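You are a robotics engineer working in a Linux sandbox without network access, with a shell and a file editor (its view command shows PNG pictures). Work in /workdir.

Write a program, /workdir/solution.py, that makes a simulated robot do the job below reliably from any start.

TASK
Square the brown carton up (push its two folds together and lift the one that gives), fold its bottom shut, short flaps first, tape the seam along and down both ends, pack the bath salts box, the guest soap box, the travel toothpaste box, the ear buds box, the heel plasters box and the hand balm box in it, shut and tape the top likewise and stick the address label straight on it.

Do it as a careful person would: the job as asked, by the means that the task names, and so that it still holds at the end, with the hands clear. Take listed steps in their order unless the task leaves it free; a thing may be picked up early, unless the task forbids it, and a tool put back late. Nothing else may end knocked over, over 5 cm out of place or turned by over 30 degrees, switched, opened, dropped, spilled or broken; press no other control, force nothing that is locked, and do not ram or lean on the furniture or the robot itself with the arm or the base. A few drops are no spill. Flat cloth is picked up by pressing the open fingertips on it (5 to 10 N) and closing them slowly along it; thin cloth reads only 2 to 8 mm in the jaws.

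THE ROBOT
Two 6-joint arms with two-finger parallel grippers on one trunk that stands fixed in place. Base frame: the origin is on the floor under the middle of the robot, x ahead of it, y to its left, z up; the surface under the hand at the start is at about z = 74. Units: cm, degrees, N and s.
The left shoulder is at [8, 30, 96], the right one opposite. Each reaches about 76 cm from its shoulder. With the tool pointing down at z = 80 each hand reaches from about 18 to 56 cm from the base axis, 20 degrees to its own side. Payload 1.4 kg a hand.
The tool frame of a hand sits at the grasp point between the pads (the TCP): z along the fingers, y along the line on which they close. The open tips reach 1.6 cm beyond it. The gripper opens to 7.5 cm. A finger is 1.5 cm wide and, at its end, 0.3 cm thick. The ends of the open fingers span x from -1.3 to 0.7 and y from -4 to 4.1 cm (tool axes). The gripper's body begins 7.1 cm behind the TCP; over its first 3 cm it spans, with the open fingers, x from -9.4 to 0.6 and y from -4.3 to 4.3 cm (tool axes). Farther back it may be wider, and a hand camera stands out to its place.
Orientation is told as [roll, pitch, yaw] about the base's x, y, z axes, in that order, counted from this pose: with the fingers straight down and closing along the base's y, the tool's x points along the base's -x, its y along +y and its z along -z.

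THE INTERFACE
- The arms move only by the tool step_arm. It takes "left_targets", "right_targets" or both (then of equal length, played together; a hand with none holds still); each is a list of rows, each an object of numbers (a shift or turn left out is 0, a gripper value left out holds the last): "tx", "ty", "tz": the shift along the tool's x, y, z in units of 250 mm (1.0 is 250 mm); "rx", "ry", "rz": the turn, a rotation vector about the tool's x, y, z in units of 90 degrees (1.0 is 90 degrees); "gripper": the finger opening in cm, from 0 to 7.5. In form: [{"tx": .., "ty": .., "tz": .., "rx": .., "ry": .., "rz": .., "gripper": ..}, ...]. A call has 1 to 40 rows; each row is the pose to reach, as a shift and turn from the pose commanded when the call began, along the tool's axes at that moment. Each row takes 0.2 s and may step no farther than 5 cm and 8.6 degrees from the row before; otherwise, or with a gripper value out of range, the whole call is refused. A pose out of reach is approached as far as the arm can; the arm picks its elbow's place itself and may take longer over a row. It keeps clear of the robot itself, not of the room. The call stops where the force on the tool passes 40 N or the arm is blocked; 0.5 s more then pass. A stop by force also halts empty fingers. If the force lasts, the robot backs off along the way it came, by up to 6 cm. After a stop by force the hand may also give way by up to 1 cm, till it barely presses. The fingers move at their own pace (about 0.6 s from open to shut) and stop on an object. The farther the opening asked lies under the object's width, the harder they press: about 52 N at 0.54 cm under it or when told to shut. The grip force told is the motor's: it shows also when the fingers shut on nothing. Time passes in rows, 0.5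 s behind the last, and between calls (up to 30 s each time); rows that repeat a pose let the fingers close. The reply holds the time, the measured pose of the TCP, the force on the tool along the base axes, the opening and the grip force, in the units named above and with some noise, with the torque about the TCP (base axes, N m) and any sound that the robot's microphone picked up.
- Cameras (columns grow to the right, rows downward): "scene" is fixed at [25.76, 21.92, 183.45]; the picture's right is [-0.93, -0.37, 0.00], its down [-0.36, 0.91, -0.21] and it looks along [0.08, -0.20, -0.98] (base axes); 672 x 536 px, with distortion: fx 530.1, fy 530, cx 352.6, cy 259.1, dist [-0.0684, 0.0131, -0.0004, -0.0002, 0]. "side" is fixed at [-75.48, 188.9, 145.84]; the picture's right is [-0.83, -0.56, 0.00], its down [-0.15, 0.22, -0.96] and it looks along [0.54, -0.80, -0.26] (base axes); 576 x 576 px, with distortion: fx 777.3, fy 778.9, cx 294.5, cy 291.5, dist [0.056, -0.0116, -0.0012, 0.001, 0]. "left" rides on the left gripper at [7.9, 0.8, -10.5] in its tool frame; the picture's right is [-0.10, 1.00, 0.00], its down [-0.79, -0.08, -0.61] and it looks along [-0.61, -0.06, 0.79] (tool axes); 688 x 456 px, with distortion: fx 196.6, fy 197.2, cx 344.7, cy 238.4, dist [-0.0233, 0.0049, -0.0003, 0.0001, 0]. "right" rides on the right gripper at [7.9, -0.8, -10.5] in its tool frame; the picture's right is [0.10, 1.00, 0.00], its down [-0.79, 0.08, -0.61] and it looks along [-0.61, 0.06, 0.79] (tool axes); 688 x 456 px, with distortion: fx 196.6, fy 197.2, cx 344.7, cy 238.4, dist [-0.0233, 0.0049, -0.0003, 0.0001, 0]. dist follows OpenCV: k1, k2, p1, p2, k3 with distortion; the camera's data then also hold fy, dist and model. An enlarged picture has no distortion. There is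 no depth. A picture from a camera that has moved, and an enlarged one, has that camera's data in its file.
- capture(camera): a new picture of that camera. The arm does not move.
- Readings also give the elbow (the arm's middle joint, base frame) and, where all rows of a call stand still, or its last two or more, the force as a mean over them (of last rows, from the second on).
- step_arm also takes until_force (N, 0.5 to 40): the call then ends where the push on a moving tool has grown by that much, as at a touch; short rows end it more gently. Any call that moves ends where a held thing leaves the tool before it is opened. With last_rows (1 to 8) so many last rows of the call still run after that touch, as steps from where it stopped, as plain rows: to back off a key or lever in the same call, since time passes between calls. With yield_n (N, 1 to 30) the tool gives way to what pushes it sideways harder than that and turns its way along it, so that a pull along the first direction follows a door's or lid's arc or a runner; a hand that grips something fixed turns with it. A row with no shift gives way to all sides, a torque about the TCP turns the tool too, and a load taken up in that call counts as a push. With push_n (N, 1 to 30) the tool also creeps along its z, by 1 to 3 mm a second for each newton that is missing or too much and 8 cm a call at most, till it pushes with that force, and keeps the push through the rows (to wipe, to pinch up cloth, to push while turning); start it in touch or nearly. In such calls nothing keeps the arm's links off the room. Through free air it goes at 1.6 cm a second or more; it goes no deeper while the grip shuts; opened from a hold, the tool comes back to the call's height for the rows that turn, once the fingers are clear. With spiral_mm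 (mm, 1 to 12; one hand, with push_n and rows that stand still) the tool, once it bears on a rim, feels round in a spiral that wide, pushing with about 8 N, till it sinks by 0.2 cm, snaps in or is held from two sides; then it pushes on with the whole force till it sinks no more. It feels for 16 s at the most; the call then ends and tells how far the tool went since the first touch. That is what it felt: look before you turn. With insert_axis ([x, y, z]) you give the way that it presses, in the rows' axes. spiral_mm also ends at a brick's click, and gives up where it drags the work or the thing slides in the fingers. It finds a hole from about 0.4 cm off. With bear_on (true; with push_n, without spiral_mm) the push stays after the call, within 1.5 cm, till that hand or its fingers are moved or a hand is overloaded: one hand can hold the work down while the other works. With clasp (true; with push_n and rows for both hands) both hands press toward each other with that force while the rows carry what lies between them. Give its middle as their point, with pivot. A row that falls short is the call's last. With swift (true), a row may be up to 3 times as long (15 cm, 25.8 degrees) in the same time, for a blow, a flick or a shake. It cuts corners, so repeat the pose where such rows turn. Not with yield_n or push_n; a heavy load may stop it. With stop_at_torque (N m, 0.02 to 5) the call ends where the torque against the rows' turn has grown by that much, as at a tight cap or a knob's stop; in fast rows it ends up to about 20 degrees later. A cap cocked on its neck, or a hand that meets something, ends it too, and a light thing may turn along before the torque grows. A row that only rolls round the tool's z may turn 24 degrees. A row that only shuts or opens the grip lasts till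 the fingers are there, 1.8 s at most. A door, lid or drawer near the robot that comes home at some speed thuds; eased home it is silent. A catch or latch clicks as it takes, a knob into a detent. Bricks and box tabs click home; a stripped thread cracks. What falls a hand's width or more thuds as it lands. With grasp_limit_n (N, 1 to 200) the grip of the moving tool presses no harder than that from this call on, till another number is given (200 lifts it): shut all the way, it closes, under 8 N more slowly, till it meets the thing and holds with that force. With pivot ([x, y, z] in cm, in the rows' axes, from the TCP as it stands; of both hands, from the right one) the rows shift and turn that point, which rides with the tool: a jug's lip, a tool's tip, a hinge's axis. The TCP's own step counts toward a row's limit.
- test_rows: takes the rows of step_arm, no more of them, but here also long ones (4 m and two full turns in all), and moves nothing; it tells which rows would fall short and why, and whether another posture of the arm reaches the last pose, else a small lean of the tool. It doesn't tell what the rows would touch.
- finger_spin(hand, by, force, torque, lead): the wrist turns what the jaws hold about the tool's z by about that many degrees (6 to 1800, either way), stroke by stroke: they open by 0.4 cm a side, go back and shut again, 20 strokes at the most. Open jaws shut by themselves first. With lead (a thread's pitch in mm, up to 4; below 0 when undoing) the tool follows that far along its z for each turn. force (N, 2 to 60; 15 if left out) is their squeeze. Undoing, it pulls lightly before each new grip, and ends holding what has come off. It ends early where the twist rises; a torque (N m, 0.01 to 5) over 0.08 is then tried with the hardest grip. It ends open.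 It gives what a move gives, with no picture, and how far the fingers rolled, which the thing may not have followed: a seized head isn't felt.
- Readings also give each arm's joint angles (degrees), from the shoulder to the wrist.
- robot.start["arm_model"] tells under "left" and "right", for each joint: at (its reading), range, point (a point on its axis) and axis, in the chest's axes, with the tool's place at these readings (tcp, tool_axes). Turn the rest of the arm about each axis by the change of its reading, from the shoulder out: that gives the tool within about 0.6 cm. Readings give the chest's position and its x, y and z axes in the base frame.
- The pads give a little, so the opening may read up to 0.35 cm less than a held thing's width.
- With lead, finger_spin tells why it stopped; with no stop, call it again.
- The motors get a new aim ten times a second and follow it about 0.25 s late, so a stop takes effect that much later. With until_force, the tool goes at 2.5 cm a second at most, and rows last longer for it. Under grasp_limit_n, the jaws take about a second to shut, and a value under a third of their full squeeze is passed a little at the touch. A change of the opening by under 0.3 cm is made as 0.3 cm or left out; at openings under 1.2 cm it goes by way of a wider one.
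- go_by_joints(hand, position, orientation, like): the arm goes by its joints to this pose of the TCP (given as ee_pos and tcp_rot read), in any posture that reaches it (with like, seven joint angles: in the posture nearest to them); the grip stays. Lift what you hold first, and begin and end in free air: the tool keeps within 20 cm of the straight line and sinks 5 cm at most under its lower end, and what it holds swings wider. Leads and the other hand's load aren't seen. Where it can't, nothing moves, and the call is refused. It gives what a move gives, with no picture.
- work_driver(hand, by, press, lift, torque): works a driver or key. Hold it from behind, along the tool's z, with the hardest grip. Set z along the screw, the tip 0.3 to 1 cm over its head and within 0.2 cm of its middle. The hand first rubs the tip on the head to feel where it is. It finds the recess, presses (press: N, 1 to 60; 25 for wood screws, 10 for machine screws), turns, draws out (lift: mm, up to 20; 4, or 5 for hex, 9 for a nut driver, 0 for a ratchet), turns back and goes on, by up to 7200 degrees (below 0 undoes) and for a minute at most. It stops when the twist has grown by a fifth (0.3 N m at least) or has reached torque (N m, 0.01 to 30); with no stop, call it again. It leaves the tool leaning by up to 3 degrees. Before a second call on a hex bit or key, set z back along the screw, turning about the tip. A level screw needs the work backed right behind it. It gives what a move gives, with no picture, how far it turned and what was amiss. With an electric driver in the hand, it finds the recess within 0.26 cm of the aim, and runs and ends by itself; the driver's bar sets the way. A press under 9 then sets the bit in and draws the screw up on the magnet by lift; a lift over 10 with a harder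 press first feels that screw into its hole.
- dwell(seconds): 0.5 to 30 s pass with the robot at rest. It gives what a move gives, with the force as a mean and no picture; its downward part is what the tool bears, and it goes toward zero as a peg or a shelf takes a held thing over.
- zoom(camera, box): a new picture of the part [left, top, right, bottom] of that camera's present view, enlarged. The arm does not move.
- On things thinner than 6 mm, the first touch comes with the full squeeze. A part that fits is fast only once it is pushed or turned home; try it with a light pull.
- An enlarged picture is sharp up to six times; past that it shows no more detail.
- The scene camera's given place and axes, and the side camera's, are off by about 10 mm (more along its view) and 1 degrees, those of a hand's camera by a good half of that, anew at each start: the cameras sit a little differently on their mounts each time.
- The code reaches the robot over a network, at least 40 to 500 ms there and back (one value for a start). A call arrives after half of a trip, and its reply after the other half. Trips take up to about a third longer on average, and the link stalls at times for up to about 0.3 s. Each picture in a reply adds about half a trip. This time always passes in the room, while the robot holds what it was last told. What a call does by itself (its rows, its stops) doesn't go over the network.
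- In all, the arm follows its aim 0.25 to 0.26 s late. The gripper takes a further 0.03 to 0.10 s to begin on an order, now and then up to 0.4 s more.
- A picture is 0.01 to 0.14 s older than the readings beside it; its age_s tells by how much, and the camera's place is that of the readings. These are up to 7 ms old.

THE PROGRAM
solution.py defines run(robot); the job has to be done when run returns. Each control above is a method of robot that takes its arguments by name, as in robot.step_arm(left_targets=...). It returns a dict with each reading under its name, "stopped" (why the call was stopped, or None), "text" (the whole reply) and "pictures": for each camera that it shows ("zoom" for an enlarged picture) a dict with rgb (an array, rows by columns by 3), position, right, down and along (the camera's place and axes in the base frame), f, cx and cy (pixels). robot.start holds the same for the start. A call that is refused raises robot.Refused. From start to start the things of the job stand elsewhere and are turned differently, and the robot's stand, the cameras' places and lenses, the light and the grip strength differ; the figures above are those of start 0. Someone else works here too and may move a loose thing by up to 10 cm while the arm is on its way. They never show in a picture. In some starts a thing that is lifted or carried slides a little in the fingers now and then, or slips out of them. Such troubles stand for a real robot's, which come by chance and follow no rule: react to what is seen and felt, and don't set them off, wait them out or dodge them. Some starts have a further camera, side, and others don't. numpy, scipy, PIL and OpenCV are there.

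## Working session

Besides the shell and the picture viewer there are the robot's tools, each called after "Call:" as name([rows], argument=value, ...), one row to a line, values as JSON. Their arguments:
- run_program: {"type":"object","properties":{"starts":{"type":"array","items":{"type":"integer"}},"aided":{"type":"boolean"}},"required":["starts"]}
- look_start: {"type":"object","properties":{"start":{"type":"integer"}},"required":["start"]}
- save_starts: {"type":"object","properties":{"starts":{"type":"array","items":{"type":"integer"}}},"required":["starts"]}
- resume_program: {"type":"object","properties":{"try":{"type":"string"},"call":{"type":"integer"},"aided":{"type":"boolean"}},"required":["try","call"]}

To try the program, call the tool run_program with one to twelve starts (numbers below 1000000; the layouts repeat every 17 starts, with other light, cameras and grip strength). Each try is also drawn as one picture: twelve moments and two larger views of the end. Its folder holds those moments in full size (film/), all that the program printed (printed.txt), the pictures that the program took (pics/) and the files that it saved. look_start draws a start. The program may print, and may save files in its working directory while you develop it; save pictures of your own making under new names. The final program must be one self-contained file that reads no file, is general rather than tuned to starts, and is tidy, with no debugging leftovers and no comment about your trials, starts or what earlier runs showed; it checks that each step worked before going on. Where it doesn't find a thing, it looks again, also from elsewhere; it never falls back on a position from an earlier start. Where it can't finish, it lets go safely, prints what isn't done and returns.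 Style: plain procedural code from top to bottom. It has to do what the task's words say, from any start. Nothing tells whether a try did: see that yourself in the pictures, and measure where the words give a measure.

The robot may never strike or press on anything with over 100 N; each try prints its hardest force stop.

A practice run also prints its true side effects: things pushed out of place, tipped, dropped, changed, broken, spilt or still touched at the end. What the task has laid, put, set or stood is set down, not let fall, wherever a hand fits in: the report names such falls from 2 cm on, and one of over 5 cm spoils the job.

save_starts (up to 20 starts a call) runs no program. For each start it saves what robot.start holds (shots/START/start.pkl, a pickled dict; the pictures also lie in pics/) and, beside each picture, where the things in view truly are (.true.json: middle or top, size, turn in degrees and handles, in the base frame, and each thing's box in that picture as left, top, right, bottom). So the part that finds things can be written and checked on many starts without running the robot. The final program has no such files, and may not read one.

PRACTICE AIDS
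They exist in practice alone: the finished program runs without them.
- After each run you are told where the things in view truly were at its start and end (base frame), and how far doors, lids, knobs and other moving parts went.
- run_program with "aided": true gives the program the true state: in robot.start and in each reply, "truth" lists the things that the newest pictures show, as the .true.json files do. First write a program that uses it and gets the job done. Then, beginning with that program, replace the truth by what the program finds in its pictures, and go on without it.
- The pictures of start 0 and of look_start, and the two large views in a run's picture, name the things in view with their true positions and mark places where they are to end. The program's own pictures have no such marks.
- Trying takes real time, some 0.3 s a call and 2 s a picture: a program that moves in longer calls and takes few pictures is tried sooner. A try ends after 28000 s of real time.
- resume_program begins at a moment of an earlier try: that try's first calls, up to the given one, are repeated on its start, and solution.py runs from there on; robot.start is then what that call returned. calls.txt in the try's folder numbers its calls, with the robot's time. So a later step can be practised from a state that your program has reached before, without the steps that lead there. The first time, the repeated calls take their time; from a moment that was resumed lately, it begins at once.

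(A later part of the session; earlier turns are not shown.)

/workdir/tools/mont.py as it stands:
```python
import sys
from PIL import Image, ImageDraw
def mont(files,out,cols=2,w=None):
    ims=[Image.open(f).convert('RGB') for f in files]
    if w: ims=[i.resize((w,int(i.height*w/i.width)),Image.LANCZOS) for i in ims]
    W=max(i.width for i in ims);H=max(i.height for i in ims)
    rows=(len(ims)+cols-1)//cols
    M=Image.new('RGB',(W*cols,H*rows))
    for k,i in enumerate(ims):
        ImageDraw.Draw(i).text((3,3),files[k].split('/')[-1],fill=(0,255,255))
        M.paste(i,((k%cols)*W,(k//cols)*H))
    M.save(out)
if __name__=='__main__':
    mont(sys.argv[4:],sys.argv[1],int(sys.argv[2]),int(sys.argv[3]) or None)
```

Call:
resume_program(try="runs/071_start5", call=500, aided=true)

```text
start 5: the program ran to its end; ended at 1282 s after 40 calls; force stops 0; side effects: parcel gun is still touched; picture: runs/072_start5/film.png
truly, at the start (base frame, cm): brown carton middle [50.3, 3.5, 74.2], turned -90.0 degrees; bath salts box middle [52.3, 31.6, 76.0], turned -140.0 degrees; brown carton inside top [45.8, 3.5, 81.8], turned -90.0 degrees; guest soap box middle [43.6, 20.6, 75.5], turned 149.0 degrees; travel toothpaste box middle [70.2, 3.2, 75.4], turned -93.0 degrees; ear buds box middle [60.4, -30.4, 75.9], turned 28.0 degrees; heel plasters box middle [54.5, 46.1, 75.2], turned -149.0 degrees; hand balm box middle [46.7, -31.2, 76.0], turned -75.0 degrees; address label middle [69.8, 25.5, 81.5], turned -74.0 degrees; brown carton back bottom flap middle [41.3, -11.5, 75.1], turned to 0.0 degrees (shut 90.0, open 0.0); brown carton right bottom flap middle [41.7, -15.0, 74.4], turned to -0.0 degrees (shut 90.0, open 0.0); brown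 carton back wall middle [50.2, -11.5, 75.1], turned to 178.0 degrees (shut 90.0, open 0.0); brown carton front bottom flap middle [41.4, 3.5, 74.2], turned to 0.0 degrees (shut 90.0, open 0.0); brown carton left bottom flap middle [41.8, 7.0, 74.8], turned to 0.0 degrees (shut 90.0, open 0.0); brown carton left wall middle [50.3, 7.0, 74.8], turned to 2.0 degrees (shut 90.0, open 0.0); brown carton back top flap middle [59.1, -11.5, 75.1], turned to 0.0 degrees (shut 90.0, open 0.0)
truly, at the end (base frame, cm): brown carton middle [52.7, -0.4, 79.2], turned -28.0 degrees; hand balm box middle [46.6, -11.4, 79.3], turned -28.0 degrees; address label middle [69.8, 25.5, 81.5], turned -74.0 degrees; red tape gun middle [45.3, -50.0, 85.7], turned 62.0 degrees; brown carton back wall middle [46.1, -14.3, 79.2], turned to 92.6 degrees (shut 90.0, open 0.0)
truly, parts that move: brown carton back bottom flap turns from 90 (shut) to 0 (open) degrees: 0 at the start, 0 to 90.2 on the way, 90 at the end; brown carton right bottom flap turns from 90 (shut) to 0 (open) degrees: -0 at the start, -0 to 89.9 on the way, 89.7 at the end; brown carton back wall turns from 90 (shut) to 0 (open) degrees: 178 at the start, 92.4 to 178 on the way, 92.6 at the end; brown carton front bottom flap turns from 90 (shut) to 0 (open) degrees: 0 at the start, 0 to 90.2 on the way, 90 at the end; brown carton left bottom flap turns from 90 (shut) to 0 (open) degrees: 0 at the start, 0 to 89.9 on the way, 89.7 at the end; brown carton left wall turns from 90 (shut) to 0 (open) degrees: 2 at the start, 2 to 87.6 on the way, 87.4 at the end; brown carton back top flap turns from 90 (shut) to 0 (open) degrees: 0 at the start, 0 to 90.3 on the way, 90.2 at the end; brown carton right top flap turns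 from 90 (shut) to 0 (open) degrees: -0.1 at the start, -0.3 to 143.5 on the way, 90 at the end
504 held btf=90 bw=93 fbf=90 ftf=90 ltf=90 lw=87 rtf=90 rw=87 [52.6, -0.4, 79.2] -27.0 90
== checkpoint gun at call 510 t=1180.6
  [call 513 heard: rip]
513 press roller [-12.6   0.2  -4.8] b=10 C [52.6, -0.4, 79.2] -27.0
514 up roller [-13.3   0.3  -2.6] b=11 C [52.6, -0.4, 79.2] -27.0
515 over roller [-10.6  -0.5   0.2] b=10 C [52.6, -0.4, 79.2] -27.0
  [call 516 heard: rip, rip, rip, rip]
516 half roller [ 0.1  0.  -0.1] b=11 C [52.6, -0.4, 79.2] -27.0
  [call 520 heard: rip, rip, rip, rip]
520 9.5 roller [ 9.2  0.4 -0.3] b=30 C [52.6, -0.4, 79.2] -27.0
== checkpoint top at call 520 t=1224.1
hold 3.795738769458066 [-4.0] (hd -90 lean 56 q [36. 51. 51.])
523 wall roller [12.7  0.  -2.6] b=55 C [52.6, -0.4, 79.2] -27.0
524 press roller [11.4  1.  -2.2] b=57 C [52.6, -0.4, 79.2] -27.0
  [call 525 heard: rip, rip, snap, rip]
525 down roller [11.5  0.7 -6.7] b=56 C [52.6, -0.4, 79.2] -27.0
== checkpoint down at call 527 t=1246.8
528 48 roller [11.5  0.7 -6.8] b=50 C [52.6, -0.4, 79.2] -27.0
529 41 roller [11.4  0.4 -6.8] b=43 C [52.6, -0.4, 79.2] -27.0
  [call 530 heard: snap]
530 34 roller [11.6  0.2 -6.8] b=36 C [52.7, -0.4, 79.2] -28.0
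531 27 roller [11.9 -0.6 -6.2] b=29 C [52.7, -0.4, 79.2] -28.0
532 off roller [14.8  0.1  8.1] b=20 C [52.7, -0.4, 79.2] -28.0
538 taped bw=93 [52.7, -0.4, 79.2] -28.0 90
== checkpoint taped at call 540 t=1282.1
== checkpoint end at call 540 t=1282.1
```

```bash
cd /workdir && ls && ls src exp | head -100 && wc -l src/*.py && cat tools/last.sh && ls runs/072_start5
```

```text
build.py
exp
old
pics
runs
shots
solution.py
src
start0
tmp
tools
exp:
e1.py
e10.py
e11.py
e12.py
e13.py
e14.py
e15.py
e16.py
e17.py
e18.py
e19.py
e2.py
e20.py
e21.py
e22.py
e23.py
e24.py
e25.py
e26.py
e27.py
e28.py
e29.py
e3.py
e30.py
e31.py
e32.py
e33.py
e34.py
e35.py
e36.py
e37.py
e38.py
e39.py
e4.py
e40.py
e41.py
e42.py
e43.py
e44.py
e45.py
e46.py
e47.py
e48.py
e5.py
e6.py
e7.py
e8.py
e9.py

src:
ORDER
dev.py
fold.py
kin.py
motion.py
pack.py
plan.py
shapes.py
tape.py
turn.py
  207 src/dev.py
  279 src/fold.py
  170 src/kin.py
  203 src/motion.py
  203 src/pack.py
  123 src/plan.py
  133 src/shapes.py
  130 src/tape.py
   95 src/turn.py
 1543 total
#!/bin/bash
# last.sh cols width pattern : montage of the last run's snapshots
P=$(ls -d /workdir/runs/* | sort -V | tail -1); python3 /workdir/tools/mont.py /workdir/tmp/a.png ${1:-2} ${2:-0} $(ls -tr $P/s_${3:-}*.png | sort -V)
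calls.txt
ck_down.pkl
ck_end.pkl
ck_gun.pkl
ck_taped.pkl
ck_top.pkl
film
film.png
pics
printed.txt
s_a.png
s_b.png
solution.py
```

```bash
cd /workdir && cat src/kin.py src/motion.py
```

```text
import itertools
import math

import cv2
import numpy as np
from scipy import ndimage
from scipy.optimize import least_squares
from scipy.spatial.transform import Rotation

# ---------------------------------------------------------------- geometry and the arms' kinematics
# A pose is a pair of place and axes. Most functions take one value or a whole array of them.

HANDS = ("left", "right")
SIDE = {"left": 1.0, "right": -1.0}
TABLE = 74.0
X, Y, Z = np.eye(3)
TOOL_DOWN = np.diag([-1.0, 1.0, -1.0])
WRIST_TO_TCP = np.array([4.4, 0.0, 16.635])
JOINT_LOW = np.array([-140.0, -88.0, 22.0, -88.0, -88.0, -118.0])
JOINT_HIGH = np.array([140.0, 118.0, 175.0, 88.0, 88.0, 118.0])
JOINT_STIFFNESS = np.array([80.0, 80.0, 80.0, 11.0, 11.0, 11.0])
JOINT_LAG = np.array([0.24, 0.55, 0.55, 0.5, 0.45, 0.4])


def vec(*parts):
    return np.stack(np.broadcast_arrays(*parts), -1).astype(float)


def norm(v):
    return np.linalg.norm(v, axis=-1)


def unit(v):
    return v / norm(v)[..., None]


def apply(R, v):
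    return (R @ v[..., None])[..., 0]


def transposed(R):
    return np.swapaxes(R, -1, -2)


def cos_sin(degrees):
    return np.cos(np.radians(degrees)), np.sin(np.radians(degrees))


def toward(heading):
    return vec(*cos_sin(heading), 0)


def heading_of(direction):
    return np.degrees(np.arctan2(direction[..., 1], direction[..., 0]))


def wrap(degrees, period=360.0):
    return (degrees + period / 2) % period - period / 2


def turn(axis, degrees):
    x, y, z = axis / math.sqrt(axis @ axis)
    K = np.array([[0, -z, y], [z, 0, -x], [-y, x, 0]])
    angle = np.radians(degrees)[..., None, None]
    return np.eye(3) + np.sin(angle) * K + (1 - np.cos(angle)) * (K @ K)


def rotvec(R):
    return Rotation.from_matrix(R).as_rotvec()


def from_rotvec(v):
    return Rotation.from_rotvec(v).as_matrix()


def angle_between(A, B):
    return np.degrees(np.arccos(np.clip(((A * B).sum((-1, -2)) - 1) / 2, -1, 1)))


def axes_of(x, y, z):
    return np.stack(np.broadcast_arrays(x, y, z), -1)


def compose(a, b):
    """Pose b, given in the frame of pose a."""
    return a[0] + apply(a[1], b[0]), a[1] @ b[1]


def invert(a):
    return -apply(transposed(a[1]), a[0]), transposed(a[1])


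def point_of(pose, point):
    return pose[0] + apply(pose[1], point)


def shifted(pose, by):
    return (pose[0] + by, *pose[1:])


def grid(*ranges):
    """One array for each range, which together hold all their combinations."""
    return [part.ravel().astype(float) for part in np.meshgrid(*ranges)]


def pick(pose, k):
    return tuple(part[k] for part in pose)


def rpy(roll, pitch, yaw):
    return turn(Z, yaw) @ turn(Y, pitch) @ turn(X, roll) @ TOOL_DOWN


def tool(along, closing):
    """Tool axes with the fingers along one direction and closing along the other."""
    z = unit(along)
    y = unit(closing - z * (z * closing).sum(-1, keepdims=True))
    return axes_of(np.cross(y, z), y, z)


def aim(heading, lean, roll=0.0):
    """Tool axes leaning from straight down toward a heading, rolled about the fingers."""
    return turn(Z, heading) @ turn(Y, -lean) @ TOOL_DOWN @ turn(Z, roll)


def arm_base(hand):
    return np.array([6.0, 30.0 * SIDE[hand], 96.0])


def arm_chain(hand, q):
    """Places of shoulder, elbow, bend of the forearm, wrist, wrist centre and TCP, and the tool's axes."""
    q = np.moveaxis(q, -1, 0)
    A = turn(Z, q[0])
    fore, last = A @ turn(Y, q[1] + q[2] - 90), A @ turn(Y, q[1] + q[2] + q[3] - 180)
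    shoulder = arm_base(hand) + A @ (2.0 * X)
    elbow = shoulder + A @ turn(Y, q[1]) @ (26.4 * Z)
    wrist = elbow + fore @ (24.5 * X + 6.0 * Z)
    centre = wrist - last @ (7.4 * Z)
    R = last @ turn(X, -q[4]) @ turn(Z, -q[5]) @ TOOL_DOWN
    return [shoulder, elbow, elbow + fore @ (6.0 * X + 6.0 * Z), wrist, centre, centre + R @ WRIST_TO_TCP], R


def forward(hand, q):
    points, R = arm_chain(hand, q)
    return points[-1], R


def inverse(hand, p, R):
    """Joint angles for a pose of the TCP; the stretched arm's where it is too far."""
    c = p - R @ WRIST_TO_TCP - arm_base(hand)
    heading = heading_of(c)
    M = turn(Z, -heading) @ R @ TOOL_DOWN
    pitch = np.arctan2(M[..., 0, 2], M[..., 2, 2])
    swing = np.arcsin(np.clip(M[..., 1, 2], -1, 1))
    roll = np.arctan2(-M[..., 1, 0], M[..., 1, 1])
    r = norm(c[..., :2]) - 2.0 + 7.4 * np.sin(pitch)
    h = c[..., 2] + 7.4 * np.cos(pitch)
    upper, fore = 26.4, math.hypot(24.5, 6.0)
    bend = np.arccos(np.clip((r * r + h * h - upper ** 2 - fore ** 2) / (2 * upper * fore), -1, 1))
    lift = np.arctan2(r, h) - np.arctan2(fore * np.sin(bend), upper + fore * np.cos(bend))
    elbow = bend + math.atan2(6.0, 24.5)
    return np.degrees(vec(np.radians(heading), lift, elbow, pitch + math.pi - lift - elbow, swing, roll))


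def jacobian(hand, q):
    """Rows for the six joints: the TCP's way (m) and turn for a radian of each."""
    (shoulder, elbow, _, wrist, centre, p), R = arm_chain(hand, q)
    A = turn(Z, q[0])
    axes = np.array([Z, A @ Y, A @ Y, A @ Y, -A @ turn(Y, q[1] + q[2] + q[3] - 180) @ X, R @ Z])
    return np.hstack([np.cross(axes, p - np.array([arm_base(hand), shoulder, elbow, wrist, centre, centre])) / 100, axes])


# ---------------------------------------------------------------- moving the arms

class State:
    """What the program knows: the robot, its last readings and what has been measured."""


S = State()


class Trouble(Exception):
    """A step did not work."""


def begin(robot):
    S.robot = robot
    S.now = robot.start
    S.flaw = {hand: np.zeros(18) for hand in HANDS}
    S.sent = {hand: read_pose(hand) for hand in HANDS}
    S.lead = {hand: np.zeros(6) for hand in HANDS}
    S.unsure = set()
    S.goal, S.load, S.carried, S.pose, S.blocks = {}, {}, {}, {}, {}


def other(hand):
    return HANDS[hand == "left"]


def read_pose(hand):
    return np.array(S.now[hand + "_ee_pos"], float), rpy(*S.now[hand + "_tcp_rot"])


def pose_at(hand, q, flaw=None):
    """Where the tool truly is at these joint readings.

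    A flaw holds six joint offsets, the camera mount's shift and turn, and the arm base's."""
    flaw = S.flaw[hand] if flaw is None else flaw
    p, R = forward(hand, q + flaw[:6])
    tilt = from_rotvec(np.radians(flaw[15:18]))
    return arm_base(hand) + flaw[12:15] + (p - arm_base(hand)) @ tilt.T, tilt @ R


def joints_at(hand, pose):
    """The joint readings that put the tool truly at this pose."""
    flaw = S.flaw[hand]
    tilt = from_rotvec(np.radians(flaw[15:18]))
    p = arm_base(hand) + (pose[0] - arm_base(hand) - flaw[12:15]) @ tilt
    return inverse(hand, p, tilt.T @ pose[1]) - flaw[:6]


def wrench(push, lever):
    return np.r_[push, np.cross(lever, push) / 100]


def placed(point, R, offset, push=np.zeros(3)):
    """The pose that puts a point riding with the tool at a place, where it exerts a force."""
    return point - R @ offset, R, wrench(push, R @ offset)


def pushing(pose, push):
    return pose[0], pose[1], wrench(push, np.zeros(3))


def joints_to_send(hand, pose):
    """The joint angles to ask for a true pose; its third part, if any, is a force and torque to exert there."""
    q = joints_at(hand, pose)
    effort = pose[2] if len(pose) > 2 else np.zeros(6)
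    if hand in S.load:
        weight, centre = S.load[hand]
        effort = effort + wrench(weight * Z, pose[1] @ centre)
    return q + np.degrees(jacobian(hand, q) @ effort / JOINT_STIFFNESS)


def joint_slack(q):
    """Degrees left before the nearest joint's end; below zero where a pose is out of reach."""
    return np.minimum(q - JOINT_LOW, JOINT_HIGH - q).min(-1)


def slack(hand, pose):
    return joint_slack(joints_at(hand, pose))


def where(hand):
    return pose_at(hand, inverse(hand, *read_pose(hand)))


def aimed(hand):
    return S.goal.get(hand) or pose_at(hand, inverse(hand, *S.sent[hand]))


def gap(hand):
    return S.now[hand + "_finger_gap"]


def force(hand):
    return np.array(S.now[hand + "_ft_force"], float)


def between(a, b, t):
    """The pose a fraction t of the way from pose a to pose b."""
    push = sum(share * pose[2] for share, pose in ((1 - t, a), (t, b)) if len(pose) > 2)
    return a[0] + t * (b[0] - a[0]), a[1] @ from_rotvec(t * rotvec(a[1].T @ b[1])), push + np.zeros(6)


def rows_between(pairs, step, swing):
    """How many rows it takes to get from the first to the second pose of all these pairs."""
    count = max(max(norm(b[0] - a[0]) / step, angle_between(a[1], b[1]) / swing) for a, b in pairs)
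    return max(1, math.ceil(count - 1e-6))


def as_row(origin, pose):
    shift = origin[1].T @ (pose[0] - origin[0]) / 25.0
    spin = rotvec(origin[1].T @ pose[1]) / (math.pi / 2)
    return dict(zip(("tx", "ty", "tz", "rx", "ry", "rz"), map(float, (*shift, *spin))))


def move(left=None, right=None, step=2.0, swing=6.0, grip=None, hold=0, **options):
    """Lead the hands through lists of true poses; true if nothing stopped them.

    Each joint's aim runs ahead by what its friction would hold it back."""
    paths = {hand: path for hand, path in (("left", left), ("right", right)) if path}
    if any(slack(hand, pose) < -4 for hand, path in paths.items() for pose in path):
        raise Trouble("a place is out of reach")
    last = {hand: aimed(hand) for hand in paths}
    joints = {hand: joints_to_send(hand, last[hand]) for hand in paths}
    rows = []
    for k in range(max(len(path) for path in paths.values())):
        goal = {hand: path[min(k, len(path) - 1)] for hand, path in paths.items()}
        count = rows_between([(forward(h, joints[h]), forward(h, joints_to_send(h, goal[h]))) for h in paths], step, swing)
        for i in range(count):
            rows.append({})
            for hand in paths:
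                q = joints_to_send(hand, between(last[hand], goal[hand], (i + 1) / count))
                S.lead[hand] = np.clip(S.lead[hand] + 2 * (q - joints[hand]), -JOINT_LAG, JOINT_LAG)
                joints[hand], rows[-1][hand] = q, forward(hand, q + S.lead[hand])
        last = goal
    S.goal.update(last)
    return play(rows + rows[-1:] * hold, grip, **options)


def play(rows, grip=None, **options):
    """Send rows of poses, as the motors read them, in as few calls as they allow."""
    hands, queue = list(rows[0]), []
    for before, row in zip([S.sent] + rows, rows):
        count = rows_between([(before[hand], row[hand]) for hand in hands], 4.8, 8.3)
        queue += [{hand: between(before[hand], row[hand], (i + 1) / count)[:2] for hand in hands} for i in range(count)]
    while queue:
        part = list(itertools.takewhile(lambda row: all(angle_between(S.sent[h][1], row[h][1]) < 150 for h in hands), queue[:40]))
        queue = queue[len(part):]
        call = {hand + "_targets": [as_row(S.sent[hand], row[hand]) for row in part] for hand in hands}
        for hand, opening in (grip or {}).items():
            call[hand + "_targets"][0]["gripper"] = float(opening)
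        S.now = S.robot.step_arm(**call, **options)
        if S.now["stopped"] or "as far as the arm can" in S.now["text"]:
            for hand in hands:
                way = [S.sent[hand]] + [row[hand] for row in part]
                S.sent[hand] = read_pose(hand) if "the measured one" in S.now["text"] else nearest_on(way, read_pose(hand))
                S.goal.pop(hand, None)
                S.unsure.add(hand)
            return False
        S.sent.update(part[-1])
    return True


def reset_aim(hand):
    """After a stop it is not known just where the motors aim; in free air, tell them anew."""
    p, R = S.sent[hand]
    angles = Rotation.from_matrix(R @ TOOL_DOWN).as_euler("xyz", degrees=True)
    try:
        S.now = S.robot.go_by_joints(hand=hand, position=list(map(float, p)), orientation=list(map(float, angles)))
        S.unsure.discard(hand)
    except S.robot.Refused:
        pass


def nearest_on(path, pose):
    """The pose on a path that lies nearest to the given one."""
    options = [between(a, b, t)[:2] for a, b in zip(path, path[1:]) for t in np.linspace(0, 1, 11)]
    return min(options, key=lambda o: norm(o[0] - pose[0]) + 0.1 * angle_between(o[1], pose[1]))


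def fingers(rows=4, **openings):
    options = {key: openings.pop(key) for key in list(openings) if key not in HANDS}
    return play([{hand: S.sent[hand] for hand in openings}] * rows, openings, **options)


def rest(seconds=0.5):
    S.now = S.robot.dwell(seconds=seconds)


def settle(tolerance=0.15, **goals):
    """Make up for what the soft joints fall short of these poses, in free air."""
    for _ in range(3):
        paths = {}
        for hand, goal in goals.items():
            p, R = where(hand)
            if norm(goal[0] - p) > tolerance or angle_between(goal[1], R) > 6 * tolerance:
                sent = aimed(hand)
                paths[hand] = [(sent[0] + 0.7 * (goal[0] - p), from_rotvec(0.7 * rotvec(goal[1] @ R.T)) @ sent[1])]
        if not paths:
            return
        move(**paths)
```

```bash
cd /workdir && cat src/shapes.py src/plan.py src/dev.py
```

```text
# ---------------------------------------------------------------- shapes and clearance

# Balls (x, y, z, radius) in the tool frame that cover a finger, y from its inner face, and the rest of the hand.
FINGER = np.array([
    (0.25, 0.15, 1.3, 0.3), (-0.6, 0.15, 1.3, 0.3), (0.2, 0.3, 0.2, 0.4), (-0.7, 0.3, 0.2, 0.4), (-1.6, 0.3, 0.2, 0.4),
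    (0.1, 0.5, -1.2, 0.5), (-1.3, 0.5, -1.2, 0.5), (-2.7, 0.5, -1.2, 0.5), (-0.1, 0.8, -2.7, 0.75),
    (-2.0, 0.8, -2.7, 0.75), (-3.8, 0.8, -2.7, 0.75), (-0.3, 1.2, -4.3, 1.0), (-2.6, 1.2, -4.3, 1.0),
    (-4.9, 1.2, -4.3, 1.0), (-0.4, 1.7, -6.2, 1.1), (-2.5, 1.7, -6.2, 1.1), (-4.6, 1.7, -6.2, 1.1),
    (-6.6, 1.7, -6.0, 1.1), (-8.6, 1.7, -6.5, 1.1)])
PALM = np.array(
    [(x, y, -8.3, 1.3) for x in (-8.3, -5.7, -3.1, -0.5) for y in (-3.3, -1.1, 1.1, 3.3)]
    + [(-4.4, 0, -11.5, 3.0), (-4.4, 0, -14.5, 3.0), (-8.2, 0, -10.4, 1.8), (-4.4, 0, -17.0, 3.6)]
    + [(x, 0, -12.6, 0.8) for x in (-0.5, 1.0, 2.5, 4.0, 5.5, 7.0)] + [(8.5, 0, -12.1, 2.0)])
TIP = vec(-0.2, 0, 1.6)


def moved(balls, pose):
    centres = pose[0][..., None, :] + balls[:, :3] @ transposed(pose[1])
    return np.concatenate([centres, np.broadcast_to(balls[:, 3:], centres.shape[:-1] + (1,))], -1)


def hand_balls(opening, behind=9.0):
    """Balls of the hand in its own frame, with only those of the fingers that lie behind a given z."""
    finger = FINGER[FINGER[:, 2] < behind] + (0, opening / 2, 0, 0)
    return np.vstack([finger, finger * (1, -1, 1, 1), PALM])


def arm_balls(hand, q):
    (shoulder, elbow, bend, wrist, centre, _), _ = arm_chain(hand, q)
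    motor = centre + 6.5 * turn(Z, q[..., 0]) @ turn(Y, q[..., 1:4].sum(-1) - 180) @ X
    links = ((0.8 * shoulder + 0.2 * elbow, elbow, 4, 4.5), (elbow, bend, 1, 6.0), (elbow, elbow, 1, 7.5),
             (bend, wrist, 5, 4.2), (wrist, centre, 2, 3.9), (wrist, motor, 2, 3.1), (centre, motor, 2, 3.1))
    centres = np.stack([a + (b - a) * (k + 1) / n for a, b, n, _ in links for k in range(n)], -2)
    radii = np.array([[r] for _, _, n, r in links for _ in range(n)])
    return np.concatenate([centres, np.broadcast_to(radii, centres.shape[:-1] + (1,))], -1)


def body_balls(hand, pose, local):
    """Balls of the whole arm, from those that ride with its tool."""
    return np.concatenate([moved(local, pose), arm_balls(hand, joints_at(hand, pose))], -2)


def block(centre, half, R=np.eye(3)):
    return np.asarray(centre, float), R, np.asarray(half, float)


def blocks_at(pose, blocks):
    return [(*compose(pose, one), one[2]) for one in blocks]


def clearance(balls, blocks):
    """The least distance between some balls and some blocks."""
    least = np.full(balls.shape[:-2], 99.0)
    points = balls[..., :3].reshape(-1, 3)
    low, high = points.min(0, initial=999), points.max(0, initial=-999)
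    for centre, R, half in blocks:
        if (abs(centre - (low + high) / 2) < abs(R) @ half + (high - low) / 2 + 9).all():
            x, y, z = abs(R.T @ (points - centre).T) - half[:, None]
            outside = np.sqrt(np.maximum(x, 0) ** 2 + np.maximum(y, 0) ** 2 + np.maximum(z, 0) ** 2)
            distance = outside + np.minimum(np.maximum(x, np.maximum(y, z)), 0)
            least = np.minimum(least, (distance.reshape(balls.shape[:-1]) - balls[..., 3]).min(-1))
    return least


def apart(a, b):
    """The least distance between two sets of balls."""
    p, q = a[..., :3], b[..., :3]
    squares = (p * p).sum(-1)[..., None] + (q * q).sum(-1)[..., None, :] - 2 * p @ transposed(q)
    return (np.sqrt(np.maximum(squares, 0)) - a[..., 3:] - b[..., None, :, 3]).min((-1, -2))


TABLE_TOP = block((70, 0, TABLE - 5), (55, 90, 5))
STAND = block((0, 0, 86.3), (18.5, 42.5, 3.2))
MAST = block((-2.5, 0, 125), (4, 4, 40))

# The carton's frame: x to its right wall, y to its front wall, z to its top. Its shear is 90 when square.
WALL = 0.35
LONG, WIDE, HIGH = 11.35, 7.85, 5.05
FLAP = 7.55
SHORT_FACES, LONG_FACES = ("left", "right"), ("back", "front")
ENDS = {"top": 1.0, "bottom": -1.0}


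def wall_frame(face, shear=90.0):
    """A wall's middle and its outward normal in the carton's frame."""
    c, s = cos_sin(shear)
    sign = 1.0 if face in ("right", "front") else -1.0
    if face in SHORT_FACES:
        return sign * (LONG - WALL / 2) * X, sign * vec(s, c, 0)
    return sign * (WIDE - WALL / 2) * vec(-c, s, 0), sign * Y


def flap_frame(face, end, angle, shear=90.0):
    """A flap's pose in the carton's frame: x along its hinge, y to its free edge, z out of its outer face."""
    middle, out = wall_frame(face, shear)
    up = ENDS[end] * Z
    c, s = cos_sin(vec(angle))
    edge, normal = c * up - s * out, c * out + s * up
    return middle + up * (HIGH - WALL * (face in SHORT_FACES)), axes_of(np.cross(edge, normal), edge, normal)


def flap_block(face, end, angle, shear=90.0):
    hinge, axes = flap_frame(face, end, angle, shear)
    return block(hinge + axes[:, 1] * FLAP / 2, (7.2 if face in SHORT_FACES else 10.7, FLAP / 2, WALL / 2), axes)


def carton_parts(flaps, shear=90.0):
    """Blocks of the walls and of each flap; flaps maps (face, end) to an angle from the wall's line."""
    parts = {"walls": []}
    for face in SHORT_FACES + LONG_FACES:
        middle, out = wall_frame(face, shear)
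        half = (WIDE, HIGH - WALL, WALL / 2) if face in SHORT_FACES else (LONG, HIGH, WALL / 2)
        parts["walls"].append(block(middle, half, axes_of(np.cross(Z, out), Z, out)))
        for end in ENDS:
            parts[face, end] = [flap_block(face, end, flaps.get((face, end), 0.0), shear)]
    return parts


CARTON_PARTS = tuple(carton_parts({}))


def note_carton(pose, shear=90.0):
    S.pose["carton"], S.shear = pose[:2], shear
    for name, blocks in carton_parts(S.flaps, shear).items():
        S.blocks[name] = blocks_at(pose, blocks)


def standing(x, y, heading, end):
    """The carton's pose when it stands with this end up: on its open top flaps, or on its shut bottom."""
    along, top = toward(heading), ENDS[end] * Z
    return vec(x, y, TABLE + HIGH + (WALL / 2 if end == "top" else FLAP)), axes_of(along, np.cross(top, along), top)


# ---------------------------------------------------------------- planning

PARK = {hand: (vec(15, 58 * SIDE[hand], 100), aim(70 * SIDE[hand], 30)) for hand in HANDS}
JOINT_SWEEP = np.array([1.0, 1.0, 0.8, 0.45, 0.35, 0.25])


def orientations():
    """Tool axes spread evenly over all that do not point upward."""
    rings = [(heading, lean) for lean in range(0, 85, 12)
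             for heading in np.linspace(0, 360, 1 + int(30 * cos_sin(lean)[1]), endpoint=False)]
    return np.array([aim(heading, lean, heading + np.arange(0, 360, 15.0)) for heading, lean in rings]).reshape(-1, 3, 3)


ORIENTATIONS = orientations()


def room(*without):
    """The blocks of everything that stands about, but for the things named."""
    return [TABLE_TOP, STAND, MAST] + [one for name, blocks in S.blocks.items() if name not in without for one in blocks]


def riding(hand, opening=None):
    """The balls of a hand and of what it carries, in its own frame."""
    return np.vstack([hand_balls(gap(hand) if opening is None else opening), S.carried.get(hand, np.zeros((0, 4)))])


def margin(hand, pose, local, blocks, neighbour=None):
    """How much room poses leave: to the joints' ends (a cm for six degrees), to blocks and to other balls."""
    result = np.array(slack(hand, pose) / 6)
    fine = result > 0
    if fine.any():
        balls = body_balls(hand, [np.broadcast_to(pose[0], fine.shape + (3,))[fine],
                                  np.broadcast_to(pose[1], fine.shape + (3, 3))[fine]], local)
        free = clearance(balls, blocks)
        if neighbour is not None:
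            free = np.minimum(free, apart(balls, neighbour) - 1.0)
        result[fine] = np.minimum(result[fine], free)
    return np.where(fine, result, result - 5)


def smoothest(hand, stages):
    """From options (poses and their margins) for each stage of a move, the series that has room and turns least."""
    cost, last, trail = None, None, []
    for poses, margins in stages:
        own = np.maximum(2.0 - margins, 0) ** 2 + 20 * np.maximum(0.3 - margins, 0)
        kept = np.argsort(own)[:1500]
        q = joints_at(hand, pick(poses, kept))[:, 3:] / 30
        before = None
        if last is None:
            cost = own[kept]
        else:
            way = (q * q).sum(1)[:, None] + (last * last).sum(1) - 2 * q @ last.T
            total = cost + way + way ** 2
            before = total.argmin(1)
            cost = total.min(1) + own[kept]
        trail.append((kept, before))
        last = q
    k, chosen = cost.argmin(), []
    for kept, before in reversed(trail):
        chosen.insert(0, kept[k])
        k = None if before is None else before[k]
    return [pick(poses, k) for (poses, _), k in zip(stages, chosen)], min(m[k] for (_, m), k in zip(stages, chosen))


def route(a, b, clear):
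    """Joint angles that lead from a to b through free air."""
    def passable(p, q):
        return clear(np.linspace(p, q, 2 + int(abs((q - p) * JOINT_SWEEP).sum() / 2.5))[1:]).all()

    def link(tree, q):
        ranked = sorted(tree, key=lambda path: abs(np.diff(path + [q], axis=0) * JOINT_SWEEP).sum())
        return next((path + [q] for path in ranked[:6] if passable(path[-1], q)), None)

    if passable(a, b):
        return [b]
    rng = np.random.default_rng(0)
    trees = [[[a]], [[b]]]
    for spread in (5, 8, 12, 16, 20, 25, 25, 25):
        samples = a + (b - a) * rng.uniform(-0.1, 1.1, (80, 1)) + rng.normal(0, spread, (80, 6)) / np.sqrt(JOINT_SWEEP)
        samples = np.clip(samples, JOINT_LOW + 4, JOINT_HIGH - 4)
        for q in samples[clear(samples)]:
            links = [link(tree, q) for tree in trees]
            if all(links):
                return links[0][1:] + links[1][-2::-1]
            for tree, path in zip(trees, links):
                tree += [path] if path else []
    raise Trouble("the arm finds no free way")


def go(hand, pose, without=(), wanted=2.0):
    """Go to a pose by the joints, keeping clear of the room and of the other arm."""
    if slack(hand, pose) < -2:
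        raise Trouble("a place is out of reach")
    blocks, local = room(*without), riding(hand)
    neighbour = body_balls(other(hand), where(other(hand)), riding(other(hand)))
    ends = np.array([joints_at(hand, aimed(hand)), joints_at(hand, pose)])

    def distance(q):
        balls = body_balls(hand, pose_at(hand, q), local)
        return np.minimum(clearance(balls, blocks), apart(balls, neighbour) - 1.0)

    def clear(q):
        near_ends = at_ends + 0.15 * abs((q[:, None] - ends) * JOINT_SWEEP).sum(-1)
        return distance(q) >= np.minimum(wanted, near_ends.min(1))

    at_ends = distance(ends) - 0.3
    corners = [ends[0]] + route(*ends, clear)
    path = [pose_at(hand, q) for a, b in zip(corners, corners[1:]) for q in np.linspace(a, b, 2 + int(abs(b - a).max() / 4))[1:]]
    if not move(**{hand: path[:-1] + [pose]}, step=4.0, swing=7.5):
        raise Trouble("the arm met something on its way")
    if hand in S.unsure:
        reset_aim(hand)


def park(*hands):
    for hand in hands:
        go(hand, PARK[hand])


def lift(by, *hands, step=2.0):
    return move(**{hand: [shifted(aimed(hand)[:2], by)] for hand in hands}, step=step)


# ---------------------------------------------------------------- DEV harness
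import pickle, os, traceback, time
from PIL import Image
np.set_printoptions(precision=2, suppress=True, linewidth=200, legacy="1.25")
cs = cos_sin


class Counter:
    def __init__(self, robot, n=0):
        self._r = robot; self.n = n; self.start = robot.start; self.Refused = robot.Refused
        self.truth = {}
        self._t(robot.start)

    def _t(self, r):
        if r.get("truth"):
            self.truth = {k: t for k, t in self.truth.items() if "now" not in t}
        for t in r.get("truth") or []:
            self.truth[t["name"]] = t

    def __getattr__(self, name):
        f = getattr(self._r, name)
        def call(**k):
            try:
                r = f(**k)
            finally:
                self.n += 1
            self._t(r)
            for key in r:
                if "sound" in key or "heard" in key: print(f"  [call {self.n} {key}: {r[key]}]")
            if r.get("stopped"):
                print(f"  [call {self.n} {name}: {r['stopped'][:110]}]")
            for l in r.get("text", "").split("\n"):
                if name != "test_rows" and any(w in l for w in ("short", "clear of", "reach")): print(f"  [call {self.n} text: {l[:250]}]")
            return r
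        return call


def checkpoint(name):
    d = {k: v for k, v in S.__dict__.items() if k != "robot"}
    d["now"] = {k: v for k, v in S.now.items() if k != "pictures"}
    pickle.dump((S.robot.n, d), open(f"ck_{name}.pkl", "wb"))
    print(f"== checkpoint {name} at call {S.robot.n} t={S.now['clock']}")


def dev_begin(robot, resume=None):
    if resume:
        n, d = pickle.loads(resume)
        S.__dict__.update(d)
        S.robot = Counter(robot, n)
        for k in ('carried', 'pose', 'blocks', 'flaps'): S.__dict__.setdefault(k, {})
        S.__dict__.setdefault('unsure', set())
        S.__dict__.setdefault('lead', {h: np.zeros(6) for h in HANDS})
        S.load = {h: l for h, l in S.__dict__.get('load', {}).items() if l[0]}
    else:
        begin(Counter(robot)); S.flaps = {}


def show(tag="", hands=HANDS):
    for h in hands:
        p, R = where(h); a = aimed(h)
        print(f"{S.robot.n} {tag} {h[0]} tip={(p + R @ TIP).round(1)} lag={(a[0] - p).round(1)} F={force(h).round(0)} gap={gap(h)}".replace("  ", " "))


def project_dev(pic, P):
    A = np.array([pic["right"], pic["down"], pic["along"]])
    c = (np.atleast_2d(P) - pic["position"]) @ A.T
    x = c[:, :2] / c[:, 2:]
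    if "dist" in pic:
        r2 = (x ** 2).sum(1, keepdims=True)
        x = x * (1 + pic["dist"][0] * r2 + pic["dist"][1] * r2 ** 2)
    return x * pic["f"] + [pic["cx"], pic["cy"]]


def snap(name, centre=None, size=40, cams=("scene", "side")):
    """Save enlarged pictures round a point."""
    ims = []
    for cam in cams:
        if cam in ("left", "right"):
            ims.append(S.robot.capture(camera=cam)["pictures"][cam]["rgb"]); continue
        if cam not in S.cams:
            continue
        c = S.cams[cam]
        u = project_dev(c, centre)[0]
        w = size / np.linalg.norm(np.array(centre) - c["position"]) * c["f"] / 2
        H, W = c["shape"]
        u = np.clip(u, [w, w * 0.8], [W - w, H - w * 0.8])
        box = [int(max(0, u[0] - w)), int(max(0, u[1] - w * 0.8)), int(min(W, u[0] + w)), int(min(H, u[1] + w * 0.8))]
        ims.append(S.robot.zoom(camera=cam, box=box)["pictures"]["zoom"]["rgb"])
    ims = [cv2.resize(i, (int(i.shape[1] * 480 / i.shape[0]), 480), interpolation=cv2.INTER_AREA) for i in ims]
    Image.fromarray(np.hstack(ims)).save(f"s_{name}.png")


def dev_cams(robot):
    S.cams = {k: dict({a: b for a, b in p.items() if a != "rgb"}, shape=p["rgb"].shape[:2]) for k, p in robot.start["pictures"].items() if k in ("scene", "side")}


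def close_up(name, hand, point, size):
    """Enlarged hand camera picture round a point."""
    c = S.robot.capture(camera=hand)["pictures"][hand]
    u = project_dev(c, point)[0]
    w = size / np.linalg.norm(np.array(point) - c["position"]) * c["f"] / 2
    H, W = c["rgb"].shape[:2]
    box = [int(max(0, u[0] - w)), int(max(0, u[1] - w * 0.75)), int(min(W, u[0] + w)), int(min(H, u[1] + w * 0.75))]
    try:
        z = S.robot.zoom(camera=hand, box=box)["pictures"]["zoom"]
    except Exception as e:
        print("zoom failed", box, e); z = c
    Image.fromarray(z["rgb"]).save(f"s_{name}.png")
    return z


def theta():
    T = S.robot.truth
    for k, t in T.items():
        if k.endswith("left wall") or k.endswith("right wall"): return t["now"]
        if k.endswith("back wall"): return round(180 - t["now"], 1)


DEV_FLAW = {5: {'left': [-0.37, 0.13, 0.82, -1.18, -1.64, -0.31, 1.19, -0.23, -1.32, -0.06, -0.0, 0.06, 0.01, -0.23, 0.19, 0.16, -0.29, -0.09], 'right': [-0.0, -0.76, 1.48, -2.72, 0.21, -0.03, -0.72, 0.24, -0.02, 0.11, -0.7, -0.03, -0.35, 0.16, 0.3, -0.46, -0.4, -0.0]}, 3: {'left': [-0.04, 1.27, -0.53, -0.17, -0.16, 4.14, -0.69, 0.56, 1.04, -0.71, -0.46, 0.21, -0.27, -0.14, 0.3, -0.04, -0.35, -0.01], 'right': [0.4, -0.1, 1.24, -0.88, 0.87, 7.08, -1.11, 0.29, 1.06, 0.18, -0.32, 0.37, 0.14, -0.72, 0.14, -0.07, -0.9, 0.1]}, 9: {'left': [-0.42, -0.06, 0.19, -1.52, -2.53, -2.87, -0.1, -0.01, -0.28, 0.16, 0.13, -0.23, -0.69, -0.29, -0.0, 0.26, -0.51, -0.1], 'right': [0.34, 0.07, 0.73, -1.53, 1.29, -1.33, 1.68, 0.33, -1.1, -0.52, 0.34, -0.24, -0.14, 0.26, 0.32, -0.21, -0.09, 0.08]}}


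def dev_flaw(n):
    S.flaw = {h: np.array(DEV_FLAW[n][h]) for h in HANDS}


def fl(tag=''):
    c = S.robot.truth.get('brown carton', {})
    print(S.robot.n, tag, " ".join("".join(w[0] for w in k.split()[2:]) + f"={t['now']:.0f}" for k, t in sorted(S.robot.truth.items()) if 'now' in t and abs(t['now']) > 0.7), c.get('centre'), c.get('yaw'), c.get('tilt'))


def true_carton(refresh=True, tag=None):
    if refresh:
        S.robot.truth = {}
        for c in list(S.cams) + (list(HANDS) if refresh == 2 else []): S.robot.capture(camera=c)
    T = S.robot.truth; A = []; B = []; th = theta() or S.shear
    if 'brown carton' in T: A.append(wall_frame('front', th)[0]); B.append(T['brown carton']['centre'])
    for w in SHORT_FACES + LONG_FACES:
        if f'brown carton {w} wall' in T: A.append(wall_frame(w, th)[0]); B.append(T[f'brown carton {w} wall']['centre'])
        for e in ENDS:
            t = T.get(f'brown carton {w} {e} flap')
            if t: A.append(flap_frame(w, e, 0, th)[0]); B.append(t['pivot']); S.flaps[w, e] = t['now']
    if 'brown carton inside' in T: A.append(vec(0, 0, -4.5)); B.append(T['brown carton inside']['top'])
    A = np.array(A); B = np.array(B)
    if len(A) < 3 or np.linalg.svd(A - A.mean(0))[1][1] < 2:
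        print('few truth points', len(A))
        if len(A) and 'carton' in S.pose:
            R = S.pose['carton'][1]; note_carton((B.mean(0) - R @ A.mean(0), R), th)
        return S.pose.get('carton')
    R = Rotation.align_vectors(B - B.mean(0), A - A.mean(0))[0].as_matrix()
    O = B.mean(0) - R @ A.mean(0)
    note_carton((O, R), th)
    if tag is not None:
        print(f"{S.robot.n} C {tag} O={O.round(1)} hd={heading_of(R[:, 0]):.0f} e3={R[:,2].round(2)} th={th:.0f} err={abs(A @ R.T + O - B).max():.1f} " +
              " ".join(k[0][0] + k[1][0] + f"={a:.0f}" for k, a in sorted(S.flaps.items()) if abs(a) > 0.7))
    return O, R


def true_things():
    for name, t in S.robot.truth.items():
        if name.endswith(' box'):
            S.pose[name] = np.array(t['centre']), turn(Z, t['yaw']); S.blocks[name] = blocks_at(S.pose[name], [block((0, 0, 0), np.array(t['size']) / 2)])
        if name == 'address label':
            S.pose['label'] = np.array(t['centre']), turn(Z, t['yaw']); S.blocks['feeder'] = blocks_at(S.pose['label'], [block((0, 1.5, -3.75), (7, 8, 3.9))])


def desc(hand, P):
    z = P[1][:, 2]
    return f"(hd {heading_of(z):.0f} lean {np.degrees(np.arccos(-z[2])):.0f} q {joints_at(hand, P)[3:].round(0)})"


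def gt(tag=''):
    """roller place in seam coordinates, by the readings and by the truth"""
    t = seam_direction(); o = roller_spot(None, 0, 0); B = np.array([t, np.cross(Z, t), Z])
    G = compose(where('right'), invert(GUN_GRIPS['reversed']))
    beta = np.degrees(np.arctan2(-G[1][:, 0] @ t, -G[1][2, 0]))
    g = S.robot.truth.get('red tape gun'); c = S.robot.truth.get('brown carton', {})
    print(S.robot.n, tag, 'roller', (B @ (point_of(G, ROLLER) - o)).round(1), f'b={beta:.0f}', 'C', c.get('centre'), c.get('yaw'))


def look(name=None):
    """dev: true poses from a scene picture"""
    S.robot.truth = {}
    S.robot.capture(camera='scene')
    for n, t in S.robot.truth.items():
        if n == name: note_box(n, (np.array(t['centre']), turn(Z, t['yaw']))); print('  look', n[:6], t['centre'], t['yaw'], t.get('tilt'))


def upright_carton():
    t = S.robot.truth.get('brown carton'); i = S.robot.truth.get('brown carton inside')
    if t:
        hd = t['yaw']; old = heading_of(S.pose['carton'][1][:, 0]); print('  carton', t['centre'], t['yaw'], t.get('tilt'), i and i['top'], 'model', S.pose['carton'][0], old.round())


def contents():
    D = invert(deck())
    for n in BOXES:
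        t = S.robot.truth.get(n)
        if t and norm(point_of(D, np.array(t['centre']))) < 14: print('   in', n[:6], point_of(D, np.array(t['centre'])).round(1), wrap(t['yaw'] - heading_of(deck()[1][:, 0]), 180).round(), t.get('tilt'))


def sync_upright(tag=''):
    look(); t = S.robot.truth.get('brown carton')
    if not t: look(); S.robot.capture(camera='side'); t = S.robot.truth.get('brown carton')
    fl(tag)
    if t: note_carton(standing(*(np.array(t['centre']) - 7.675 * toward(t['yaw'] + 90))[:2], t['yaw'], 'top'), 90)
```

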